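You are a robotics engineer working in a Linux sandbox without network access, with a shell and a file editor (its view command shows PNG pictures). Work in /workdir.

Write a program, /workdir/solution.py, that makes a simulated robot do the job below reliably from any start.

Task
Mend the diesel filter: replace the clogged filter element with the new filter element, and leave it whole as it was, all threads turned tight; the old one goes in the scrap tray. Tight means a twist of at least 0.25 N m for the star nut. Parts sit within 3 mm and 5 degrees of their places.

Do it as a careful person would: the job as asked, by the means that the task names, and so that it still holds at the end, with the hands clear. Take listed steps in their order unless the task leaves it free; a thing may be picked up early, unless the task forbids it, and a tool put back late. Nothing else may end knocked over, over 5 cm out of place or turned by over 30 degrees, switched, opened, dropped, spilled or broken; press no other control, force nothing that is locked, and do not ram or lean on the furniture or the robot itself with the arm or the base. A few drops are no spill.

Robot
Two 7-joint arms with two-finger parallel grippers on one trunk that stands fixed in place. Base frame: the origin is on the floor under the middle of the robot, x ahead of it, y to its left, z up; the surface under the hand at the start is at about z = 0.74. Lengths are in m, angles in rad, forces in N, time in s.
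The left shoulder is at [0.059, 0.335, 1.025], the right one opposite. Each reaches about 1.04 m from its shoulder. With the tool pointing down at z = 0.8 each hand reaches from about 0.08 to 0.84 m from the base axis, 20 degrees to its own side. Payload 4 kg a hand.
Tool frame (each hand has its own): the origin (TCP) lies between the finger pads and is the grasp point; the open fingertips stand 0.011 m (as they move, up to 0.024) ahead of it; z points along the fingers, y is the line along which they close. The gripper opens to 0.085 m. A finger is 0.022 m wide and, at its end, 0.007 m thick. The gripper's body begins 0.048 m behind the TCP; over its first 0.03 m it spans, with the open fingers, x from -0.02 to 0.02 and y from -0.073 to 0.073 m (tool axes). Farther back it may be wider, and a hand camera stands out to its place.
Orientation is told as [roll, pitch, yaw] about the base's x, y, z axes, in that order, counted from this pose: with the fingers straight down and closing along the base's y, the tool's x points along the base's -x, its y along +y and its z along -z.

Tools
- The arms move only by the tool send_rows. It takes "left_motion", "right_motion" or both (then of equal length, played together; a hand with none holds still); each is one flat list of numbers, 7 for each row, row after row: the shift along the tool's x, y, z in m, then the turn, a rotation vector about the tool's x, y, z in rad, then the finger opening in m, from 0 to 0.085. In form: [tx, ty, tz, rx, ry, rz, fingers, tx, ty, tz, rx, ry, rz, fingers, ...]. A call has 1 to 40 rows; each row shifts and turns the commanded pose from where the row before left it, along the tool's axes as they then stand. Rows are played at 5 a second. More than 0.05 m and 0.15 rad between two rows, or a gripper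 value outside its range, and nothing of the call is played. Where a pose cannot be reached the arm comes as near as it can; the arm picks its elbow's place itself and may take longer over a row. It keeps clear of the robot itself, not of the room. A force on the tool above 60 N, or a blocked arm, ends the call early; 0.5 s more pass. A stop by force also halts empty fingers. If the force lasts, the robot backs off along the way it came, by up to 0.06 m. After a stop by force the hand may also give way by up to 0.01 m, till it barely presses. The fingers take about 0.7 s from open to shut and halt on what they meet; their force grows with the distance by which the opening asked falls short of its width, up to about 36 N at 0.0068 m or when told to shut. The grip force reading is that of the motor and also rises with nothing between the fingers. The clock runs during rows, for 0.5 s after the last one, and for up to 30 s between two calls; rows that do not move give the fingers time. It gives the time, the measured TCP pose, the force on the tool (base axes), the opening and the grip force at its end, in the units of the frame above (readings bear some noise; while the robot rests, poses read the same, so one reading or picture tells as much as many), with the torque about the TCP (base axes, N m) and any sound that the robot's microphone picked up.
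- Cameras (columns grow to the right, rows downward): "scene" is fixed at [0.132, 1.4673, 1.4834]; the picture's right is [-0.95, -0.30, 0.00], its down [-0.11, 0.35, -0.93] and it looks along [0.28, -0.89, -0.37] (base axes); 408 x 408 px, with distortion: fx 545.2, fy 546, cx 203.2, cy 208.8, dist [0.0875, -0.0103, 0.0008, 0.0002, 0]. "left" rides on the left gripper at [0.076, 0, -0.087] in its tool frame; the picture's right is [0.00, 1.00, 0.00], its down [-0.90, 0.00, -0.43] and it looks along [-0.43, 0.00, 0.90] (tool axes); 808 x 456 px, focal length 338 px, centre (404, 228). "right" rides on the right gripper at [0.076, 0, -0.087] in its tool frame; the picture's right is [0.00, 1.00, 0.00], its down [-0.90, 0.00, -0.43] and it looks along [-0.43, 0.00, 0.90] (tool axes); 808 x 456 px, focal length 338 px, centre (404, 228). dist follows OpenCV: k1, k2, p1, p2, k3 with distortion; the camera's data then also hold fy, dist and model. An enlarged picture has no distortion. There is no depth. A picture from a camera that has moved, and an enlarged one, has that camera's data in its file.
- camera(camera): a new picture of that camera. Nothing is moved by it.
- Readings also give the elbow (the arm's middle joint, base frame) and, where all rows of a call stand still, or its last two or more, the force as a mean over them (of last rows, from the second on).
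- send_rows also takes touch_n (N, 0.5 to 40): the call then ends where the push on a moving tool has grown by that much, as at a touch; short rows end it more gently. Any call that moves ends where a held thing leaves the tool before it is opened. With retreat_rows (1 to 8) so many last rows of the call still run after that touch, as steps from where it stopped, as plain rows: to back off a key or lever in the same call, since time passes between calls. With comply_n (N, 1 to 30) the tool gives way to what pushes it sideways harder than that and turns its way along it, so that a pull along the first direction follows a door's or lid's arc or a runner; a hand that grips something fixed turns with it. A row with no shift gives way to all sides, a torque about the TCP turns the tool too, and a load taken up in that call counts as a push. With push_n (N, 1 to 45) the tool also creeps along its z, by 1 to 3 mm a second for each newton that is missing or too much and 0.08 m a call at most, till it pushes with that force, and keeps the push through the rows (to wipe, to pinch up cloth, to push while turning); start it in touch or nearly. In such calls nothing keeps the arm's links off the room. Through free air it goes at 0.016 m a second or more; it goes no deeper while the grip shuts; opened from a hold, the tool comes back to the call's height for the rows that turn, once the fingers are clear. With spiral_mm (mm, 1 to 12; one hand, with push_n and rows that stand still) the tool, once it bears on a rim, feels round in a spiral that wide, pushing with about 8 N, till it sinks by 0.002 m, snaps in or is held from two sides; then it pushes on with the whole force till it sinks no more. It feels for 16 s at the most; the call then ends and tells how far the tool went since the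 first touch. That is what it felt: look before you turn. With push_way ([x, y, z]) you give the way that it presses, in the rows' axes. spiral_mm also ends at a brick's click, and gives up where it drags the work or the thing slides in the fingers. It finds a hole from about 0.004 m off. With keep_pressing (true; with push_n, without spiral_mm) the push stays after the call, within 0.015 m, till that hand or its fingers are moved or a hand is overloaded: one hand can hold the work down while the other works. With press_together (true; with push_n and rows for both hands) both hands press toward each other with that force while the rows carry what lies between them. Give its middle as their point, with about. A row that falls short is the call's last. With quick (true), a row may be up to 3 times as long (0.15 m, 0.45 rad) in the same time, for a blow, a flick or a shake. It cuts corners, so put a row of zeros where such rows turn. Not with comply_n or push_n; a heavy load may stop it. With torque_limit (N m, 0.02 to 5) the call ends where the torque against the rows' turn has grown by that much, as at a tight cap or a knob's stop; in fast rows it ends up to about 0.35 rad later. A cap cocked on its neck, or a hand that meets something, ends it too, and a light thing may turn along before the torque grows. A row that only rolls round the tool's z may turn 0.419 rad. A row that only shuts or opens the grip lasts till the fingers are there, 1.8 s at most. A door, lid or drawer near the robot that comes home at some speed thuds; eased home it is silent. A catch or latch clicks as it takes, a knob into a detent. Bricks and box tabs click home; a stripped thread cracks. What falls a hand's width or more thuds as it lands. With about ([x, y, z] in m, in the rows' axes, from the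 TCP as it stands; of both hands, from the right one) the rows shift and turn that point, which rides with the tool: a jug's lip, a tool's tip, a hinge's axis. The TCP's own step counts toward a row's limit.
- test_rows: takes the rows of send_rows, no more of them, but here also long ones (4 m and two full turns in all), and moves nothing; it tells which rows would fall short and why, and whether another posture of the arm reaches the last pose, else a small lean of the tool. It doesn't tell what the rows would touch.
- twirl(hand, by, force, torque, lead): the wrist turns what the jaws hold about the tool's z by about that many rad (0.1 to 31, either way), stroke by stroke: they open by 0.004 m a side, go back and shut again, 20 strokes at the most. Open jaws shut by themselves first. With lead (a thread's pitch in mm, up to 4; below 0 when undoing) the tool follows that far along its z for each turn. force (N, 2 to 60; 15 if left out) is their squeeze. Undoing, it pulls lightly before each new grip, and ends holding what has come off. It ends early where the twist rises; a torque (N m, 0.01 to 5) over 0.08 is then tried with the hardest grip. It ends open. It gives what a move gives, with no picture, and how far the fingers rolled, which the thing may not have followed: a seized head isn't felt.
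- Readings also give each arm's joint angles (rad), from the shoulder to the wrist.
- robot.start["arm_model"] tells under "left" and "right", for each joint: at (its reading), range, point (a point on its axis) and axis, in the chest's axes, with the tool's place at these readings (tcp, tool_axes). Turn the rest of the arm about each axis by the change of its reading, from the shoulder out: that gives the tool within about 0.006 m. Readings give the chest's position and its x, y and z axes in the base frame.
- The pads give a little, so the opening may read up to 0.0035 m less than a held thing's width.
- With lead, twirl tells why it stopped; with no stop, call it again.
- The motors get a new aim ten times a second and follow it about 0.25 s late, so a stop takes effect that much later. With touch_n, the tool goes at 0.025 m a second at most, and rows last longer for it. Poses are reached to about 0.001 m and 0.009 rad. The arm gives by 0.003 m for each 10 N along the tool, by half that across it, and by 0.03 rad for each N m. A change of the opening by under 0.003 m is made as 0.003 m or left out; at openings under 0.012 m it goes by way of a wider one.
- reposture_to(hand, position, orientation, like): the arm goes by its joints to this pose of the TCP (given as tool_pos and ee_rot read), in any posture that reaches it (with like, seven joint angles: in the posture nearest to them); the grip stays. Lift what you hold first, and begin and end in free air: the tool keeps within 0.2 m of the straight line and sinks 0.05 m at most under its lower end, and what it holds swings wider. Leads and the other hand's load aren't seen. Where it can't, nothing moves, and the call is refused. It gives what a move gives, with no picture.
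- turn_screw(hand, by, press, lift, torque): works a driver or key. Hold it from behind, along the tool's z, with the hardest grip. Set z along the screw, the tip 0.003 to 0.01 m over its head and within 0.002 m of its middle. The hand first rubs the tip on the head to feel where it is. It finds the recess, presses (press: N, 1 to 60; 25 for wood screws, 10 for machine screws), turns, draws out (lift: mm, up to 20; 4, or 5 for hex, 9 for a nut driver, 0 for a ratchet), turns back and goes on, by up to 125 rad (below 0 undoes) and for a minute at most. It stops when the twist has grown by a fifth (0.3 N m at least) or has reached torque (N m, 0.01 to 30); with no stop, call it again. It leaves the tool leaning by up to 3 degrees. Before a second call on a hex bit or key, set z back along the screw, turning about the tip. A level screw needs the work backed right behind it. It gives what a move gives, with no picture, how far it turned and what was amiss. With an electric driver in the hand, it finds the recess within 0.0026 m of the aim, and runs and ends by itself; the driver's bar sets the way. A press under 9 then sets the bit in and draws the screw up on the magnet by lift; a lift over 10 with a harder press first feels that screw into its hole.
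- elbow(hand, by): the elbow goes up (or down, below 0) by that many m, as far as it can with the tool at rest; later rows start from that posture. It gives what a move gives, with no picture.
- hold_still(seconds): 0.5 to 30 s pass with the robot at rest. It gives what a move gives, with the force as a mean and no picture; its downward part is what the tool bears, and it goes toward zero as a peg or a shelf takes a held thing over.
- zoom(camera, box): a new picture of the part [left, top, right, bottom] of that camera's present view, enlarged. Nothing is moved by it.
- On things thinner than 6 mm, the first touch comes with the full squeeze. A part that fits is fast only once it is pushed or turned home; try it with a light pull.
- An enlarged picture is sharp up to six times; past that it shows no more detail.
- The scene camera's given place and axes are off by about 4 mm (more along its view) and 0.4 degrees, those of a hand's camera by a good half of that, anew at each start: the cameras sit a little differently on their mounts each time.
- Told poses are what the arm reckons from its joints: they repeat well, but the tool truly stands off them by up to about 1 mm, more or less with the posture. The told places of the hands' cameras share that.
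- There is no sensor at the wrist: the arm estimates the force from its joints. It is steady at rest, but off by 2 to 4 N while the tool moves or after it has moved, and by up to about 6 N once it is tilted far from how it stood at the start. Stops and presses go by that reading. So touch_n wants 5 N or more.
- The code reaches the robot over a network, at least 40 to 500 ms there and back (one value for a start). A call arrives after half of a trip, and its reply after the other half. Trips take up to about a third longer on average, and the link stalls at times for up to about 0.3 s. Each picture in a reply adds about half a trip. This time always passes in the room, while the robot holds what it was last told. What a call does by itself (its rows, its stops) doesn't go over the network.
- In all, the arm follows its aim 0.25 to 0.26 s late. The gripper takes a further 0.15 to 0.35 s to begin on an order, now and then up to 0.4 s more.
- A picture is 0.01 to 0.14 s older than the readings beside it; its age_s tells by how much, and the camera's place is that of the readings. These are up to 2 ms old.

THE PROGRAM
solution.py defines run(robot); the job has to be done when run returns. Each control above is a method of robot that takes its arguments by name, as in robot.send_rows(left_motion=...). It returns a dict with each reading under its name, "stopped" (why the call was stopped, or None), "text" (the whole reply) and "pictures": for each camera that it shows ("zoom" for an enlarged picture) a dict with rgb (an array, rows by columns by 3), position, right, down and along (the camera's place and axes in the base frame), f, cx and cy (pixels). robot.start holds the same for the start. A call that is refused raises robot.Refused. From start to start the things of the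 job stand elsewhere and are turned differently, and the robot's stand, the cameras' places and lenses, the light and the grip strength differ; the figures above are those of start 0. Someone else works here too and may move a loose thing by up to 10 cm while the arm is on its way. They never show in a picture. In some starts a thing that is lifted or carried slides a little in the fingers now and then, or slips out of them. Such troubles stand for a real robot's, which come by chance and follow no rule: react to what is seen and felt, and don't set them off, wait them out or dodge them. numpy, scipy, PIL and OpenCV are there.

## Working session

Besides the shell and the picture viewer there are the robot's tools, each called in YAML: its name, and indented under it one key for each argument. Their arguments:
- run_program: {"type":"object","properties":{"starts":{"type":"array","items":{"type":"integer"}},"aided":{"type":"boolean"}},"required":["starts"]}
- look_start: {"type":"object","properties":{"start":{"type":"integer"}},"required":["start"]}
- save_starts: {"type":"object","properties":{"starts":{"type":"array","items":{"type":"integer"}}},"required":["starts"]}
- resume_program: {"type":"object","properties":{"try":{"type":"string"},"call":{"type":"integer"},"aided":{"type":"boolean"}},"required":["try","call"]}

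Start 0 reads:
time: 0.0
left_tool_pos: [0.4699, 0.2732, 1.0908]
left_ee_rot: [-0.002, -0.002, 0.0]
left_ft_force: [0.0, 0.0, 0.0]
left_moment: [-0.01, -0.01, 0.01]
left_width: 0.0851
left_gripper_force: 0.0
left_joint angles: [-0.173, 0.271, -0.415, 1.422, 0.108, 1.47, 2.901]
left_elbow: [0.1669, 0.3552, 1.431]
right_tool_pos: [0.3559, -0.1219, 1.1914]
right_ee_rot: [0.0, 0.0, 0.0]
right_ft_force: [-0.1, 0.0, 0.0]
right_moment: [0.01, -0.01, -0.01]
right_width: 0.0851
right_gripper_force: 0.1
right_joint angles: [0.555, 0.127, -0.066, 1.255, 0.009, 1.758, 2.522]
right_elbow: [0.1082, -0.3071, 1.4421]
chest position: [-0.0002, -0.0001, 1.0249]
chest axes: [[1.0, 0.0, 0.0], [0.0, 1.0, 0.0], [0.0, 0.0, 1.0]]
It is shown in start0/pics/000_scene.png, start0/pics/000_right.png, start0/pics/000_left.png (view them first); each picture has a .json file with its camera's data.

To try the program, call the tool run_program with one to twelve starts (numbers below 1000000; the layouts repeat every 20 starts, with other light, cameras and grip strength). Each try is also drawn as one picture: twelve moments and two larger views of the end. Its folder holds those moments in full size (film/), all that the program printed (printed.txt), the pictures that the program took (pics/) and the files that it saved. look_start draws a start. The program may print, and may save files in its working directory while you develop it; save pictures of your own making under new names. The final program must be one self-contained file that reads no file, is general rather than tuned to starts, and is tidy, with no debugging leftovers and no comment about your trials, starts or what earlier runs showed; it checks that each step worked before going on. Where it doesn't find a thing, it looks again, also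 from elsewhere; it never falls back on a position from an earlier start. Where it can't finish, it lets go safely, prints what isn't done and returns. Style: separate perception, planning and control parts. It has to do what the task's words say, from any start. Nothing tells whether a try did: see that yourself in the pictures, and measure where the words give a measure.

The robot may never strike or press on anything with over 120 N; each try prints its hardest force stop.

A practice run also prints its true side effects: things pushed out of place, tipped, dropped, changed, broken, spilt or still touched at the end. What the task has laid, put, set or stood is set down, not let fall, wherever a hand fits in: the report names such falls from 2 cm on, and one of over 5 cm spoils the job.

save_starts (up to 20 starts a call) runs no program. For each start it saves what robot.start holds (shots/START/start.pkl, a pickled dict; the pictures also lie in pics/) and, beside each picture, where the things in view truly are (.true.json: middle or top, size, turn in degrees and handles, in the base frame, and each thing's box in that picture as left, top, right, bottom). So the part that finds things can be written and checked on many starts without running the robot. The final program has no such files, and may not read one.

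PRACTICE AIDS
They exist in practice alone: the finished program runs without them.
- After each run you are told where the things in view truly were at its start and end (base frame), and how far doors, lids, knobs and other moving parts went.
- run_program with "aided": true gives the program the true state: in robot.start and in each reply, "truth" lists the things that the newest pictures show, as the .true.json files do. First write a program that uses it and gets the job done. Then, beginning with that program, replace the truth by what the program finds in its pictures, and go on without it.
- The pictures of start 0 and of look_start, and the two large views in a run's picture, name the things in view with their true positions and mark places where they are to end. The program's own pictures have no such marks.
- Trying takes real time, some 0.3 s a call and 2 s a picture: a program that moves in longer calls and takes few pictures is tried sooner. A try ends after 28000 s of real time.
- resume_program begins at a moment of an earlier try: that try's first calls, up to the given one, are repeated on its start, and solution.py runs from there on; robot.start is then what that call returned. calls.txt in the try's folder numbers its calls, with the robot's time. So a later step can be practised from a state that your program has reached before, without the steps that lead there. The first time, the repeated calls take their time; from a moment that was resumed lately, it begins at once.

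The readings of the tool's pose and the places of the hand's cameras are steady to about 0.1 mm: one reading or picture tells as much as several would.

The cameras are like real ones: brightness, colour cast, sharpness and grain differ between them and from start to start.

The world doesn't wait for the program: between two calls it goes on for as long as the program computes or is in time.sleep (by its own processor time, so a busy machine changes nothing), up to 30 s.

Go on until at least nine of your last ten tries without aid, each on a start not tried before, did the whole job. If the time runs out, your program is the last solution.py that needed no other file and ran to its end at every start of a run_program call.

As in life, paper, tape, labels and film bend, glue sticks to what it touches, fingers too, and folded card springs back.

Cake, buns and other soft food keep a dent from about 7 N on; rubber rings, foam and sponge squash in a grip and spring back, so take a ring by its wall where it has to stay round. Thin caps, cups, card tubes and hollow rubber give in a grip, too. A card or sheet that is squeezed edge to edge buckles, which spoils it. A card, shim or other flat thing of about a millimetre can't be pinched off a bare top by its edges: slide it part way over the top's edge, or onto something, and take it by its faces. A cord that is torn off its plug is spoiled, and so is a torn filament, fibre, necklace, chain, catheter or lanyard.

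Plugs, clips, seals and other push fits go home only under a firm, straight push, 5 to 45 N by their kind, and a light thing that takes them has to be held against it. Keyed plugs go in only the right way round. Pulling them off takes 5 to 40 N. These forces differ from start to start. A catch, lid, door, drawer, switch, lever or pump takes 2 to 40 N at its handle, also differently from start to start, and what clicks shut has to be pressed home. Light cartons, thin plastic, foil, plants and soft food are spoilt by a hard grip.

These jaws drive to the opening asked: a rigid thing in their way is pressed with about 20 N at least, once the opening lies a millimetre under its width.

```bash
cd /workdir; ls -laR . | head -50; cat start0/pics/*.json; nproc; free -g; python3 -V
```

```text
.:
total 16
drwxr-xr-x  4 agent agent 4096 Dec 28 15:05 .
drwxr-xr-x 22 root  root  4096 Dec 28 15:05 ..
drwxr-xr-x  2 agent agent 4096 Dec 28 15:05 pics
drwxr-xr-x  3 agent agent 4096 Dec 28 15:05 start0

./pics:
total 8
drwxr-xr-x 2 agent agent 4096 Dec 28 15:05 .
drwxr-xr-x 4 agent agent 4096 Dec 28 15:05 ..

./start0:
total 12
drwxr-xr-x 3 agent agent 4096 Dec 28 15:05 .
drwxr-xr-x 4 agent agent 4096 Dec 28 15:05 ..
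drwxr-xr-x 2 agent agent 4096 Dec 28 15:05 pics

./start0/pics:
total 1180
drwxr-xr-x 2 agent agent   4096 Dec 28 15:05 .
drwxr-xr-x 3 agent agent   4096 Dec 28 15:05 ..
-rw-r--r-- 1 agent agent    196 Jan  1  1970 000_left.json
-rw-r--r-- 1 agent agent 512195 Jan  1  1970 000_left.png
-rw-r--r-- 1 agent agent    193 Jan  1  1970 000_right.json
-rw-r--r-- 1 agent agent 448812 Jan  1  1970 000_right.png
-rw-r--r-- 1 agent agent    275 Jan  1  1970 000_scene.json
-rw-r--r-- 1 agent agent 220102 Jan  1  1970 000_scene.png
{"position": [0.394, 0.2724, 1.1761], "right": [-0.0016, 1.0, -0.0014], "down": [0.9018, 0.0021, 0.4322], "along": [0.4322, -0.0006, -0.9018], "f": 338.3, "cx": 404.0, "cy": 228.0, "age_s": 0.026}{"position": [0.281, -0.1217, 1.2779], "right": [-0.0013, 1.0, 0.0004], "down": [0.9023, 0.001, 0.4311], "along": [0.4311, 0.001, -0.9023], "f": 338.3, "cx": 404.0, "cy": 228.0, "age_s": 0.028}{"position": [0.132, 1.4673, 1.4834], "right": [-0.9531, -0.3027, 0.0], "down": [-0.1124, 0.3537, -0.9286], "along": [0.2811, -0.885, -0.3711], "f": 545.2, "cx": 203.2, "cy": 208.8, "fy": 546.0, "dist": [0.0875, -0.0103, 0.0008, 0.0002, 0], "model": "radial", "age_s": 0.033}2
               total        used        free      shared  buff/cache   available
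Mem:               3           0           3           0           0           3
Swap:              0           0           0
Python 3.13.15
```

View /workdir/start0/pics/000_scene.png

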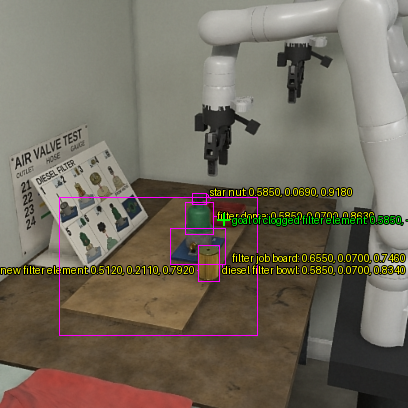

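View /workdir/start0/pics/000_right.png

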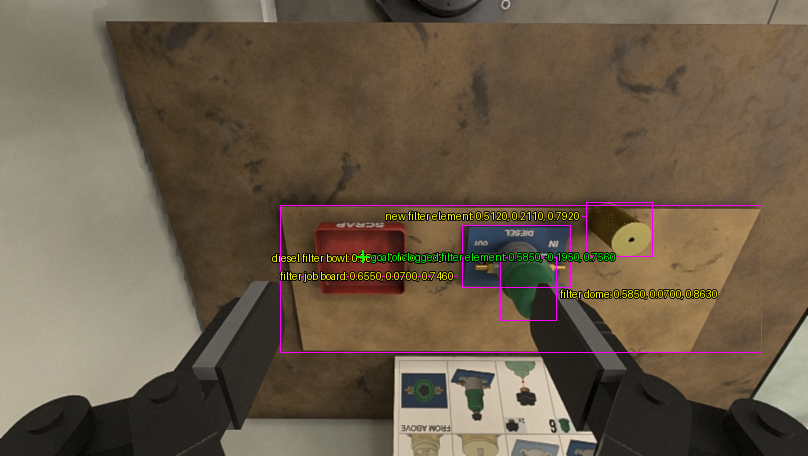

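View /workdir/start0/pics/000_left.png

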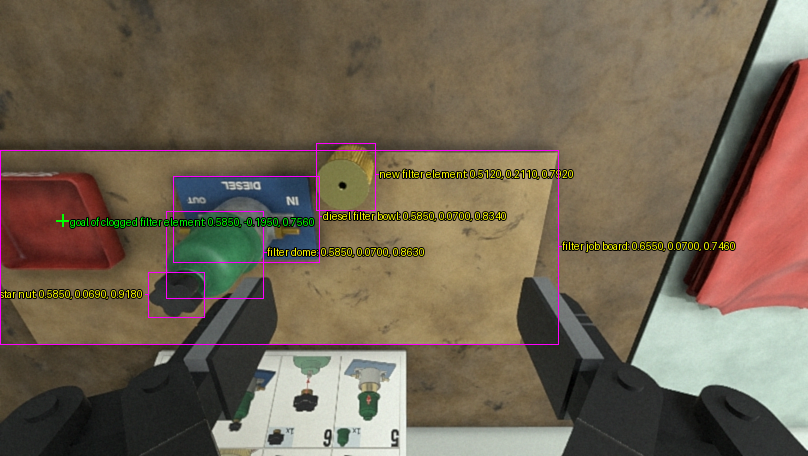

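save_starts:
  starts: [0,1,2,3,4,5,6,7,8,9,10,11,12,13,14,15,16,17,18,19]

```text
shots/0: start.pkl, pics/000_scene.true.json, pics/000_right.true.json, pics/000_left.true.json
shots/1: start.pkl, pics/000_scene.true.json, pics/000_right.true.json, pics/000_left.true.json
shots/2: start.pkl, pics/000_scene.true.json, pics/000_right.true.json, pics/000_left.true.json
shots/3: start.pkl, pics/000_scene.true.json, pics/000_right.true.json, pics/000_left.true.json
shots/4: start.pkl, pics/000_scene.true.json, pics/000_right.true.json, pics/000_left.true.json
shots/5: start.pkl, pics/000_scene.true.json, pics/000_right.true.json, pics/000_left.true.json
shots/6: start.pkl, pics/000_scene.true.json, pics/000_right.true.json, pics/000_left.true.json
shots/7: start.pkl, pics/000_scene.true.json, pics/000_right.true.json, pics/000_left.true.json
shots/8: start.pkl, pics/000_scene.true.json, pics/000_right.true.json, pics/000_left.true.json
shots/9: start.pkl, pics/000_scene.true.json, pics/000_right.true.json, pics/000_left.true.json
shots/10: start.pkl, pics/000_scene.true.json, pics/000_right.true.json, pics/000_left.true.json
shots/11: start.pkl, pics/000_scene.true.json, pics/000_right.true.json, pics/000_left.true.json
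shots/12: start.pkl, pics/000_scene.true.json, pics/000_right.true.json, pics/000_left.true.json
shots/13: start.pkl, pics/000_scene.true.json, pics/000_right.true.json, pics/000_left.true.json
shots/14: start.pkl, pics/000_scene.true.json, pics/000_right.true.json, pics/000_left.true.json
shots/15: start.pkl, pics/000_scene.true.json, pics/000_right.true.json, pics/000_left.true.json
shots/16: start.pkl, pics/000_scene.true.json, pics/000_right.true.json, pics/000_left.true.json
shots/17: start.pkl, pics/000_scene.true.json, pics/000_right.true.json, pics/000_left.true.json
shots/18: start.pkl, pics/000_scene.true.json, pics/000_right.true.json, pics/000_left.true.json
shots/19: start.pkl, pics/000_scene.true.json, pics/000_right.true.json, pics/000_left.true.json
```

```bash
cd /workdir; ls shots/0 shots/0/pics; cat shots/0/pics/*.true.json; python3 -c "
import pickle
d=pickle.load(open('shots/0/start.pkl','rb'))
for k,v in d.items():
    if k!='pictures': print(k,repr(v))
for k,v in d['pictures'].items(): print(k,{a:(b if a!='rgb' else b.shape) for a,b in v.items()})
"
```

```text
shots/0:
pics
start.pkl

shots/0/pics:
000_left.json
000_left.png
000_left.true.json
000_right.json
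000_right.png
000_right.true.json
000_scene.json
000_scene.png
000_scene.true.json
{"time_s": 0.0, "things": [{"name": "new filter element", "centre": [0.512, 0.211, 0.792], "size": [0.056, 0.056, 0.08], "yaw": 2.0, "tilt": 0, "foot_top_z": [0.752, 0.832], "box": [316, 143, 375, 210]}, {"name": "filter dome", "centre": [0.585, 0.07, 0.863], "size": [0.082, 0.082, 0.085], "yaw": -90.0, "tilt": 0, "foot_top_z": [0.821, 0.906], "box": [166, 211, 263, 298]}, {"name": "star nut", "centre": [0.585, 0.069, 0.918], "size": [0.04, 0.042, 0.025], "yaw": -90.0, "tilt": 0, "foot_top_z": [0.906, 0.931], "box": [148, 272, 204, 317]}, {"name": "filter scrap", "top": [0.585, -0.195, 0.756], "size": [0.144, 0.124], "yaw": -90.0}, {"name": "diesel filter bowl", "centre": [0.585, 0.07, 0.834], "size": [0.17, 0.12, 0.165], "yaw": -90.0, "tilt": 0, "foot_top_z": [0.752, 0.917], "box": [173, 176, 319, 262]}, {"name": "filter job board", "centre": [0.655, 0.07, 0.746], "size": [0.8, 0.32, 0.012], "yaw": -90.0, "tilt": 0, "foot_top_z": [0.74, 0.752], "box": [0, 150, 558, 344]}]}{"time_s": 0.0, "things": [{"name": "new filter element", "centre": [0.512, 0.211, 0.792], "size": [0.056, 0.056, 0.08], "yaw": 2.0, "tilt": 0, "foot_top_z": [0.752, 0.832], "box": [586, 202, 652, 256]}, {"name": "filter dome", "centre": [0.585, 0.07, 0.863], "size": [0.082, 0.082, 0.085], "yaw": -90.0, "tilt": 0, "foot_top_z": [0.821, 0.906], "box": [500, 257, 556, 320]}, {"name": "star nut", "centre": [0.585, 0.069, 0.918], "size": [0.04, 0.042, 0.025], "yaw": -90.0, "tilt": 0, "foot_top_z": [0.906, 0.931]}, {"name": "filter scrap", "top": [0.585, -0.195, 0.756], "size": [0.144, 0.124], "yaw": -90.0}, {"name": "diesel filter bowl", "centre": [0.585, 0.07, 0.834], "size": [0.17, 0.12, 0.165], "yaw": -90.0, "tilt": 0, "foot_top_z":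 [0.752, 0.917], "box": [462, 225, 570, 287]}, {"name": "filter job board", "centre": [0.655, 0.07, 0.746], "size": [0.8, 0.32, 0.012], "yaw": -90.0, "tilt": 0, "foot_top_z": [0.74, 0.752], "box": [280, 205, 761, 352]}]}{"time_s": 0.0, "things": [{"name": "new filter element", "centre": [0.512, 0.211, 0.792], "size": [0.056, 0.056, 0.08], "yaw": 2.0, "tilt": 0, "foot_top_z": [0.752, 0.832], "box": [198, 245, 219, 281]}, {"name": "filter dome", "centre": [0.585, 0.07, 0.863], "size": [0.082, 0.082, 0.085], "yaw": -90.0, "tilt": 0, "foot_top_z": [0.821, 0.906], "box": [185, 202, 213, 234]}, {"name": "star nut", "centre": [0.585, 0.069, 0.918], "size": [0.04, 0.042, 0.025], "yaw": -90.0, "tilt": 0, "foot_top_z": [0.906, 0.931], "box": [192, 193, 206, 204]}, {"name": "filter scrap", "top": [0.585, -0.195, 0.756], "size": [0.144, 0.124], "yaw": -90.0}, {"name": "diesel filter bowl", "centre": [0.585, 0.07, 0.834], "size": [0.17, 0.12, 0.165], "yaw": -90.0, "tilt": 0, "foot_top_z": [0.752, 0.917], "box": [170, 228, 225, 264]}, {"name": "filter job board", "centre": [0.655, 0.07, 0.746], "size": [0.8, 0.32, 0.012], "yaw": -90.0, "tilt": 0, "foot_top_z": [0.74, 0.752], "box": [59, 197, 257, 335]}]}stopped None
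text 'time: 0.0\nleft_tool_pos: [0.4699, 0.2732, 1.0908]\nleft_ee_rot: [-0.002, -0.002, 0.0]\nleft_ft_force: [0.0, 0.0, 0.0]\nleft_moment: [-0.01, -0.01, 0.01]\nleft_width: 0.0851\nleft_gripper_force: 0.0\nleft_joint angles: [-0.173, 0.271, -0.415, 1.422, 0.108, 1.47, 2.901]\nleft_elbow: [0.1669, 0.3552, 1.431]\nright_tool_pos: [0.3559, -0.1219, 1.1914]\nright_ee_rot: [0.0, 0.0, 0.0]\nright_ft_force: [-0.1, 0.0, 0.0]\nright_moment: [0.01, -0.01, -0.01]\nright_width: 0.0851\nright_gripper_force: 0.1\nright_joint angles: [0.555, 0.127, -0.066, 1.255, 0.009, 1.758, 2.522]\nright_elbow: [0.1082, -0.3071, 1.4421]\nchest position: [-0.0002, -0.0001, 1.0249]\nchest axes: [[1.0, 0.0, 0.0], [0.0, 1.0, 0.0], [0.0, 0.0, 1.0]]'
time 0.0
left_tool_pos [0.4699, 0.2732, 1.0908]
left_ee_rot [-0.002, -0.002, 0.0]
left_ft_force [0.0, 0.0, 0.0]
left_moment [-0.01, -0.01, 0.01]
left_width 0.0851
left_gripper_force 0.0
left_joint angles [-0.173, 0.271, -0.415, 1.422, 0.108, 1.47, 2.901]
left_elbow [0.1669, 0.3552, 1.431]
right_tool_pos [0.3559, -0.1219, 1.1914]
right_ee_rot [0.0, 0.0, 0.0]
right_ft_force [-0.1, 0.0, 0.0]
right_moment [0.01, -0.01, -0.01]
right_width 0.0851
right_gripper_force 0.1
right_joint angles [0.555, 0.127, -0.066, 1.255, 0.009, 1.758, 2.522]
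right_elbow [0.1082, -0.3071, 1.4421]
chest position [-0.0002, -0.0001, 1.0249]
chest axes [[1.0, 0.0, 0.0], [0.0, 1.0, 0.0], [0.0, 0.0, 1.0]]
arm_model {'left': {'at': [-0.17209, 0.2707, -0.41556, 1.42244, 0.10769, 1.46974, 2.90056], 'range': [[-3.05433, 3.05433], [-2.19911, 2.19911], [-3.05433, 3.05433], [0.03491, 2.53073], [-3.05433, 3.05433], [-2.04204, 2.04204], [-3.05433, 3.05433]], 'point': [[0.06, 0.33, -0.1284], [0.0591, 0.3353, 0.0], [0.1134, 0.3512, 0.2027], [0.1674, 0.3547, 0.4061], [0.3673, 0.2991, 0.3861], [0.4697, 0.2738, 0.3755], [0.4698, 0.2734, 0.2081]], 'axis': [[0.0, 0.0, -1.0], [-0.1713, 0.9852, 0.0], [0.2634, 0.0458, 0.9636], [0.2265, 0.968, -0.1079], [0.9664, -0.2372, -0.0995], [0.2383, 0.9712, -0.0009], [0.0011, -0.0012, -1.0]], 'slides': [False, False, False, False, False, False, False], 'tcp': [0.47, 0.2732, 0.066], 'tool_axes': [[-1.0, -0.0004, -0.0011], [-0.0004, 1.0, -0.0012], [0.0011, -0.0012, -1.0]]}, 'right': {'at': [0.55432, 0.12811, -0.0672, 1.25507, 0.00873, 1.75824, 2.5227], 'range': [[-3.05433, 3.05433], [-2.19911, 2.19911], [-3.05433, 3.05433], [0.03491, 2.53073], [-3.05433, 3.05433], [-2.04204, 2.04204], [-3.05433, 3.05433]], 'point': [[0.06, -0.33, -0.1284], [0.0628, -0.3346, 0.0], [0.089, -0.3258, 0.2087], [0.1082, -0.3065, 0.4174], [0.2712, -0.1825, 0.4563], [0.3559, -0.1219, 0.4761], [0.3558, -0.1218, 0.3086]], 'axis': [[0.0, 0.0, 1.0], [-0.5263, 0.8503, 0.0], [-0.1087, -0.0673, -0.9918], [-0.5817, 0.8134, 0.0086], [-0.8, -0.5702, -0.1867], [-0.5804, 0.8143, 0.0], [-0.0003, -0.0002, 1.0]], 'slides': [False, False, False, False, False, False, False], 'tcp': [0.3559, -0.1217, 0.1666], 'tool_axes': [[-1.0, -0.0004, -0.0003], [-0.0004, 1.0, 0.0002], [0.0003, 0.0002, -1.0]]}}
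scene {'position': array([0.132 , 1.4673, 1.4834]), 'right': array([-0.9531, -0.3027,  0.    ]), 'down': array([-0.1124,  0.3537, -0.9286]), 'along': array([ 0.2811, -0.885 , -0.3711]), 'f': 545.2, 'cx': 203.2, 'cy': 208.8, 'fy': 546.0, 'dist': array([ 0.0875, -0.0103,  0.0008,  0.0002,  0.    ]), 'model': 'radial', 'age_s': 0.033, 'rgb': (408, 408, 3)}
right {'position': array([ 0.281 , -0.1217,  1.2779]), 'right': array([-1.3e-03,  1.0e+00,  4.0e-04]), 'down': array([0.9023, 0.001 , 0.4311]), 'along': array([ 0.4311,  0.001 , -0.9023]), 'f': 338.3, 'cx': 404.0, 'cy': 228.0, 'age_s': 0.028, 'rgb': (456, 808, 3)}
left {'position': array([0.394 , 0.2724, 1.1761]), 'right': array([-0.0016,  1.    , -0.0014]), 'down': array([0.9018, 0.0021, 0.4322]), 'along': array([ 4.322e-01, -6.000e-04, -9.018e-01]), 'f': 338.3, 'cx': 404.0, 'cy': 228.0, 'age_s': 0.026, 'rgb': (456, 808, 3)}
```

```bash
cd /workdir; cat > tab.py <<'E'
import json,pickle,glob
import numpy as np
from PIL import Image
for s in range(20):
    T={}
    for f in glob.glob(f'shots/{s}/pics/*.true.json'):
        for t in json.load(open(f))['things']: T[t['name']]=t
    d=pickle.load(open(f'shots/{s}/start.pkl','rb'))
    print(s,'L',d['left_tool_pos'],d['left_ee_rot'],'R',d['right_tool_pos'],d['right_ee_rot'],'chest',d['chest position'],'cam',d['pictures']['scene']['position'], d['pictures']['left']['f'])
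    for n,t in sorted(T.items()): print('    ',n,t.get('centre',t.get('top')),t['size'],t['yaw'],t.get('foot_top_z'))
for cam in ['scene','left','right']:
    ims=[pickle.load(open(f'shots/{s}/start.pkl','rb'))['pictures'][cam]['rgb'] for s in range(20)]
    print([i.shape for i in ims])
    if cam=='scene':
        ims=[np.array(Image.fromarray(i).resize((408,408))) for i in ims]
        M=np.vstack([np.hstack(ims[i*5:i*5+5]) for i in range(4)])
    else:
        ims=[np.array(Image.fromarray(i).resize((505,285))) for i in ims]
        M=np.vstack([np.hstack(ims[i*4:i*4+4]) for i in range(5)])
    Image.fromarray(M).save(f'pics/all_{cam}.png')
E
python3 tab.py
```

```text
0 L [0.4699, 0.2732, 1.0908] [-0.002, -0.002, 0.0] R [0.3559, -0.1219, 1.1914] [0.0, 0.0, 0.0] chest [-0.0002, -0.0001, 1.0249] cam [0.132  1.4673 1.4834] 338.3
     diesel filter bowl [0.585, 0.07, 0.834] [0.17, 0.12, 0.165] -90.0 [0.752, 0.917]
     filter dome [0.585, 0.07, 0.863] [0.082, 0.082, 0.085] -90.0 [0.821, 0.906]
     filter job board [0.655, 0.07, 0.746] [0.8, 0.32, 0.012] -90.0 [0.74, 0.752]
     filter scrap [0.585, -0.195, 0.756] [0.144, 0.124] -90.0 None
     new filter element [0.512, 0.211, 0.792] [0.056, 0.056, 0.08] 2.0 [0.752, 0.832]
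     star nut [0.585, 0.069, 0.918] [0.04, 0.042, 0.025] -90.0 [0.906, 0.931]
1 L [0.3498, 0.138, 1.1748] [0.0, 0.0, 0.002] R [0.3387, -0.1632, 1.1826] [0.0, 0.002, 0.002] chest [0.0001, -0.0, 1.0249] cam [0.0506 0.6956 1.1314] 338.3
     filter dome [0.535, 0.02, 0.863] [0.082, 0.082, 0.085] -90.0 [0.821, 0.906]
     filter scrap [0.535, -0.245, 0.756] [0.144, 0.124] -90.0 None
     new filter element [0.476, 0.278, 0.792] [0.056, 0.056, 0.08] -151.0 [0.752, 0.832]
     star nut [0.535, 0.02, 0.918] [0.04, 0.042, 0.025] -90.0 [0.906, 0.931]
2 L [0.4051, 0.2172, 1.1545] [0.0, 0.0, -0.002] R [0.4183, -0.1912, 1.0846] [0.0, 0.0, 0.0] chest [0.0, 0.0001, 1.0248] cam [0.0319 0.6913 1.1437] 338.3
     diesel filter bowl [0.535, 0.02, 0.834] [0.17, 0.12, 0.165] -90.0 [0.752, 0.917]
     filter dome [0.535, 0.02, 0.863] [0.082, 0.082, 0.085] -90.0 [0.821, 0.906]
     filter job board [0.605, 0.02, 0.746] [0.8, 0.32, 0.012] -90.0 [0.74, 0.752]
     filter scrap [0.535, -0.245, 0.756] [0.144, 0.124] -90.0 None
     new filter element [0.466, 0.283, 0.792] [0.056, 0.056, 0.08] -145.0 [0.752, 0.832]
     scrap tray [0.535, -0.245, 0.767] [0.15, 0.13, 0.03] -90.0 [0.752, 0.782]
     star nut [0.535, 0.019, 0.918] [0.04, 0.042, 0.025] -90.0 [0.906, 0.931]
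3 L [0.3553, 0.1234, 1.1734] [-0.002, 0.0, 0.0] R [0.4184, -0.1908, 1.0898] [0.0, 0.0, 0.0] chest [-0.0, -0.0, 1.0248] cam [0.0772 0.6722 1.2373] 338.3
     diesel filter bowl [0.535, 0.02, 0.834] [0.17, 0.12, 0.165] -90.0 [0.752, 0.917]
     filter dome [0.535, 0.02, 0.863] [0.082, 0.082, 0.085] -90.0 [0.821, 0.906]
     filter job board [0.605, 0.02, 0.746] [0.8, 0.32, 0.012] -90.0 [0.74, 0.752]
     filter scrap [0.535, -0.245, 0.756] [0.144, 0.124] -90.0 None
     new filter element [0.45, 0.252, 0.792] [0.056, 0.056, 0.08] -79.0 [0.752, 0.832]
     scrap tray [0.535, -0.245, 0.767] [0.15, 0.13, 0.03] -90.0 [0.752, 0.782]
     star nut [0.535, 0.019, 0.918] [0.04, 0.042, 0.025] -90.0 [0.906, 0.931]
4 L [0.3444, 0.1509, 1.1733] [0.0, 0.0, 0.0] R [0.4276, -0.1697, 1.1515] [0.002, 0.0, 0.0] chest [-0.0001, -0.0002, 1.0247] cam [-0.2598  1.1835  1.5031] 338.3
     filter dome [0.635, 0.02, 0.863] [0.082, 0.082, 0.085] -90.0 [0.821, 0.906]
     filter scrap [0.635, -0.245, 0.756] [0.144, 0.124] -90.0 None
     new filter element [0.58, 0.223, 0.792] [0.056, 0.056, 0.08] 7.0 [0.752, 0.832]
     star nut [0.635, 0.02, 0.918] [0.04, 0.042, 0.025] -90.0 [0.906, 0.931]
5 L [0.4161, 0.1955, 1.1654] [0.0, 0.0, 0.0] R [0.3603, -0.1077, 1.1665] [-0.002, -0.002, 0.002] chest [0.0, 0.0, 1.0251] cam [0.0383 0.643  1.2221] 338.3
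     diesel filter bowl [0.535, 0.02, 0.834] [0.17, 0.12, 0.165] -90.0 [0.752, 0.917]
     filter dome [0.535, 0.02, 0.863] [0.082, 0.082, 0.085] -90.0 [0.821, 0.906]
     filter scrap [0.535, -0.245, 0.756] [0.144, 0.124] -90.0 None
     new filter element [0.449, 0.24, 0.792] [0.056, 0.056, 0.08] -158.0 [0.752, 0.832]
     star nut [0.535, 0.02, 0.918] [0.04, 0.042, 0.025] -90.0 [0.906, 0.931]
6 L [0.4305, 0.161, 1.1332] [0.0, 0.0, 0.0] R [0.3526, -0.1325, 1.1793] [0.0, -0.002, 0.0] chest [0.0001, 0.0001, 1.0248] cam [0.1415 0.7163 1.2653] 338.3
     diesel filter bowl [0.535, 0.02, 0.834] [0.17, 0.12, 0.165] -90.0 [0.752, 0.917]
     filter dome [0.535, 0.02, 0.863] [0.082, 0.082, 0.085] -90.0 [0.821, 0.906]
     filter job board [0.605, 0.02, 0.746] [0.8, 0.32, 0.012] -90.0 [0.74, 0.752]
     filter scrap [0.535, -0.245, 0.756] [0.144, 0.124] -90.0 None
     new filter element [0.494, 0.304, 0.792] [0.056, 0.056, 0.08] -121.0 [0.752, 0.832]
     star nut [0.535, 0.019, 0.918] [0.04, 0.042, 0.025] -90.0 [0.906, 0.931]
7 L [0.3684, 0.2747, 1.185] [0.0, 0.002, -0.002] R [0.3649, -0.0915, 1.155] [0.0, 0.0, 0.0] chest [0.0, -0.0001, 1.0247] cam [0.1275 0.7188 1.1408] 338.3
     filter dome [0.635, 0.12, 0.863] [0.082, 0.082, 0.085] -90.0 [0.821, 0.906]
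     filter scrap [0.635, -0.145, 0.756] [0.144, 0.124] -90.0 None
     new filter element [0.609, 0.276, 0.792] [0.056, 0.056, 0.08] -80.0 [0.752, 0.832]
     star nut [0.635, 0.119, 0.918] [0.04, 0.042, 0.025] -90.0 [0.906, 0.931]
8 L [0.3332, 0.1745, 1.1916] [0.0, 0.0, 0.0] R [0.3698, -0.0684, 1.1557] [0.0, 0.0, 0.0] chest [0.0, -0.0001, 1.0248] cam [0.0276 0.6425 1.2197] 338.3
     diesel filter bowl [0.535, 0.07, 0.834] [0.17, 0.12, 0.165] -90.0 [0.752, 0.917]
     filter dome [0.535, 0.07, 0.863] [0.082, 0.082, 0.085] -90.0 [0.821, 0.906]
     filter scrap [0.535, -0.195, 0.756] [0.144, 0.124] -90.0 None
     new filter element [0.515, 0.293, 0.792] [0.056, 0.056, 0.08] -23.0 [0.752, 0.832]
     scrap tray [0.535, -0.195, 0.767] [0.15, 0.13, 0.03] -90.0 [0.752, 0.782]
     star nut [0.535, 0.069, 0.918] [0.04, 0.042, 0.025] -90.0 [0.906, 0.931]
9 L [0.4472, 0.3086, 1.094] [0.0, -0.003, -0.003] R [0.3647, -0.093, 1.1568] [0.0, 0.0, 0.0] chest [0.0001, 0.0002, 1.0247] cam [0.2077 0.7453 1.2732] 338.3
     diesel filter bowl [0.585, 0.07, 0.834] [0.17, 0.12, 0.165] -90.0 [0.752, 0.917]
     filter dome [0.585, 0.07, 0.863] [0.082, 0.082, 0.085] -90.0 [0.821, 0.906]
     filter scrap [0.585, -0.195, 0.756] [0.144, 0.124] -90.0 None
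     new filter element [0.544, 0.329, 0.792] [0.056, 0.056, 0.08] -35.0 [0.752, 0.832]
     star nut [0.585, 0.069, 0.918] [0.04, 0.042, 0.025] -90.0 [0.906, 0.931]
10 L [0.4154, 0.1974, 1.1234] [0.0, 0.0, 0.0] R [0.4444, -0.1167, 1.0974] [-0.002, 0.002, 0.0] chest [0.0, 0.0001, 1.0249] cam [-0.1618  0.9279  1.2696] 338.3
     diesel filter bowl [0.585, 0.07, 0.834] [0.17, 0.12, 0.165] -90.0 [0.752, 0.917]
     filter dome [0.585, 0.07, 0.863] [0.082, 0.082, 0.085] -90.0 [0.821, 0.906]
     filter job board [0.655, 0.07, 0.746] [0.8, 0.32, 0.012] -90.0 [0.74, 0.752]
     filter scrap [0.585, -0.195, 0.756] [0.144, 0.124] -90.0 None
     new filter element [0.497, 0.217, 0.792] [0.056, 0.056, 0.08] -88.0 [0.752, 0.832]
     scrap tray [0.585, -0.195, 0.767] [0.15, 0.13, 0.03] -90.0 [0.752, 0.782]
     star nut [0.585, 0.069, 0.918] [0.04, 0.042, 0.025] -90.0 [0.906, 0.931]
11 L [0.4156, 0.1968, 1.1064] [0.0, 0.0, 0.0] R [0.3682, -0.0792, 1.1801] [0.005, 0.0, -0.005] chest [-0.0002, -0.0, 1.0248] cam [0.2613 0.7625 1.1321] 338.3
     diesel filter bowl [0.635, 0.07, 0.834] [0.17, 0.12, 0.165] -90.0 [0.752, 0.917]
     filter dome [0.635, 0.07, 0.863] [0.082, 0.082, 0.085] -90.0 [0.821, 0.906]
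     filter scrap [0.635, -0.195, 0.756] [0.144, 0.124] -90.0 None
     new filter element [0.569, 0.234, 0.792] [0.056, 0.056, 0.08] 86.0 [0.752, 0.832]
     star nut [0.635, 0.069, 0.918] [0.04, 0.042, 0.025] -90.0 [0.906, 0.931]
12 L [0.3491, 0.1408, 1.1581] [0.0, -0.002, -0.002] R [0.3517, -0.1342, 1.1933] [0.0, 0.0, -0.002] chest [-0.0, -0.0001, 1.0247] cam [0.279  0.7392 1.2558] 338.3
     filter dome [0.635, 0.02, 0.863] [0.082, 0.082, 0.085] -90.0 [0.821, 0.906]
     filter scrap [0.635, -0.245, 0.756] [0.144, 0.124] -90.0 None
     new filter element [0.64, 0.31, 0.792] [0.056, 0.056, 0.08] 180.0 [0.752, 0.832]
     star nut [0.635, 0.019, 0.918] [0.04, 0.042, 0.025] -90.0 [0.906, 0.931]
13 L [0.4414, 0.1275, 1.0841] [0.0, -0.002, 0.0] R [0.3872, -0.2489, 1.1539] [0.002, 0.0, -0.002] chest [0.0, 0.0, 1.0246] cam [0.2645 0.6252 1.0765] 338.3
     diesel filter bowl [0.535, -0.08, 0.834] [0.17, 0.12, 0.165] -90.0 [0.752, 0.917]
     filter dome [0.535, -0.08, 0.863] [0.082, 0.082, 0.085] -90.0 [0.821, 0.906]
     filter job board [0.605, -0.08, 0.746] [0.8, 0.32, 0.012] -90.0 [0.74, 0.752]
     filter scrap [0.535, -0.345, 0.756] [0.144, 0.124] -90.0 None
     new filter element [0.501, 0.063, 0.792] [0.056, 0.056, 0.08] -48.0 [0.752, 0.832]
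     scrap tray [0.535, -0.345, 0.767] [0.15, 0.13, 0.03] -90.0 [0.752, 0.782]
     star nut [0.535, -0.08, 0.918] [0.04, 0.042, 0.025] -90.0 [0.906, 0.931]
14 L [0.4346, 0.1485, 1.1088] [0.0, 0.0, 0.0] R [0.4285, -0.1649, 1.1212] [0.0, 0.0, 0.002] chest [-0.0002, -0.0001, 1.0248] cam [0.0159 0.9756 1.1998] 338.3
     diesel filter bowl [0.585, -0.03, 0.834] [0.17, 0.12, 0.165] -90.0 [0.752, 0.917]
     filter dome [0.585, -0.03, 0.863] [0.082, 0.082, 0.085] -90.0 [0.821, 0.906]
     filter scrap [0.585, -0.295, 0.756] [0.144, 0.124] -90.0 None
     new filter element [0.588, 0.256, 0.792] [0.056, 0.056, 0.08] 107.0 [0.752, 0.832]
     scrap tray [0.585, -0.295, 0.767] [0.15, 0.13, 0.03] -90.0 [0.752, 0.782]
     star nut [0.585, -0.03, 0.918] [0.04, 0.042, 0.025] -90.0 [0.906, 0.931]
15 L [0.4022, 0.2211, 1.1645] [0.0, 0.0, 0.0] R [0.4342, -0.152, 1.1046] [0.002, -0.002, 0.001] chest [-0.0, 0.0, 1.0249] cam [-0.0401  0.9988  1.2373] 338.3
     diesel filter bowl [0.535, 0.02, 0.834] [0.17, 0.12, 0.165] -90.0 [0.752, 0.917]
     filter dome [0.535, 0.02, 0.863] [0.082, 0.082, 0.085] -90.0 [0.821, 0.906]
     filter job board [0.605, 0.02, 0.746] [0.8, 0.32, 0.012] -90.0 [0.74, 0.752]
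     filter scrap [0.535, -0.245, 0.756] [0.144, 0.124] -90.0 None
     new filter element [0.45, 0.202, 0.792] [0.056, 0.056, 0.08] -20.0 [0.752, 0.832]
     scrap tray [0.535, -0.245, 0.767] [0.15, 0.13, 0.03] -90.0 [0.752, 0.782]
     star nut [0.535, 0.02, 0.918] [0.04, 0.042, 0.025] -90.0 [0.906, 0.931]
16 L [0.4298, 0.164, 1.115] [0.0, 0.0, 0.0] R [0.3372, -0.1667, 1.174] [0.0, 0.0, 0.0] chest [-0.0002, 0.0001, 1.0248] cam [0.1159 1.0477 1.1733] 338.3
     diesel filter bowl [0.585, 0.02, 0.834] [0.17, 0.12, 0.165] -90.0 [0.752, 0.917]
     filter dome [0.585, 0.02, 0.863] [0.082, 0.082, 0.085] -90.0 [0.821, 0.906]
     filter scrap [0.585, -0.245, 0.756] [0.144, 0.124] -90.0 None
     new filter element [0.543, 0.237, 0.792] [0.056, 0.056, 0.08] 156.0 [0.752, 0.832]
     star nut [0.585, 0.019, 0.918] [0.04, 0.042, 0.025] -90.0 [0.906, 0.931]
17 L [0.4094, 0.2092, 1.1709] [0.0, 0.0, 0.0] R [0.4451, -0.1152, 1.1291] [-0.002, 0.0, 0.002] chest [-0.0001, 0.0001, 1.0247] cam [-0.2074  0.9852  1.2315] 338.3
     diesel filter bowl [0.535, 0.07, 0.834] [0.17, 0.12, 0.165] -90.0 [0.752, 0.917]
     filter dome [0.535, 0.07, 0.863] [0.082, 0.082, 0.085] -90.0 [0.821, 0.906]
     filter scrap [0.535, -0.195, 0.756] [0.144, 0.124] -90.0 None
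     new filter element [0.473, 0.338, 0.792] [0.056, 0.056, 0.08] -75.0 [0.752, 0.832]
     scrap tray [0.535, -0.195, 0.767] [0.15, 0.13, 0.03] -90.0 [0.752, 0.782]
     star nut [0.535, 0.069, 0.918] [0.04, 0.042, 0.025] -90.0 [0.906, 0.931]
18 L [0.4211, 0.1845, 1.095] [0.0, 0.0, 0.0] R [0.3543, -0.1245, 1.1795] [0.0, 0.0, 0.001] chest [0.0001, 0.0001, 1.0247] cam [0.434  0.7481 1.2922] 338.3
     diesel filter bowl [0.585, 0.07, 0.834] [0.17, 0.12, 0.165] -90.0 [0.752, 0.917]
     filter dome [0.585, 0.07, 0.863] [0.082, 0.082, 0.085] -90.0 [0.821, 0.906]
     filter job board [0.655, 0.07, 0.746] [0.8, 0.32, 0.012] -90.0 [0.74, 0.752]
     filter scrap [0.585, -0.195, 0.756] [0.144, 0.124] -90.0 None
     new filter element [0.589, 0.23, 0.792] [0.056, 0.056, 0.08] 152.0 [0.752, 0.832]
     star nut [0.585, 0.069, 0.918] [0.04, 0.042, 0.025] -90.0 [0.906, 0.931]
19 L [0.4171, 0.1936, 1.1251] [0.0, 0.0, 0.002] R [0.4247, -0.1769, 1.1118] [-0.002, -0.002, 0.0] chest [-0.0001, 0.0, 1.0249] cam [0.2924 0.73   1.213 ] 338.3
     diesel filter bowl [0.535, 0.02, 0.834] [0.17, 0.12, 0.165] -90.0 [0.752, 0.917]
     filter dome [0.535, 0.02, 0.863] [0.082, 0.082, 0.085] -90.0 [0.821, 0.906]
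     filter scrap [0.535, -0.245, 0.756] [0.144, 0.124] -90.0 None
     new filter element [0.472, 0.217, 0.792] [0.056, 0.056, 0.08] 71.0 [0.752, 0.832]
     scrap tray [0.535, -0.245, 0.767] [0.15, 0.13, 0.03] -90.0 [0.752, 0.782]
     star nut [0.535, 0.02, 0.918] [0.04, 0.042, 0.025] -90.0 [0.906, 0.931]
[(408, 408, 3), (408, 408, 3), (408, 408, 3), (408, 408, 3), (408, 408, 3), (408, 408, 3), (408, 408, 3), (408, 408, 3), (408, 408, 3), (408, 408, 3), (408, 408, 3), (408, 408, 3), (408, 408, 3), (408, 408, 3), (408, 408, 3), (408, 408, 3), (408, 408, 3), (408, 408, 3), (408, 408, 3), (408, 408, 3)]
[(456, 808, 3), (456, 808, 3), (456, 808, 3), (456, 808, 3), (456, 808, 3), (456, 808, 3), (456, 808, 3), (456, 808, 3), (456, 808, 3), (456, 808, 3), (456, 808, 3), (456, 808, 3), (456, 808, 3), (456, 808, 3), (456, 808, 3), (456, 808, 3), (456, 808, 3), (456, 808, 3), (456, 808, 3), (456, 808, 3)]
[(456, 808, 3), (456, 808, 3), (456, 808, 3), (456, 808, 3), (456, 808, 3), (456, 808, 3), (456, 808, 3), (456, 808, 3), (456, 808, 3), (456, 808, 3), (456, 808, 3), (456, 808, 3), (456, 808, 3), (456, 808, 3), (456, 808, 3), (456, 808, 3), (456, 808, 3), (456, 808, 3), (456, 808, 3), (456, 808, 3)]
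```

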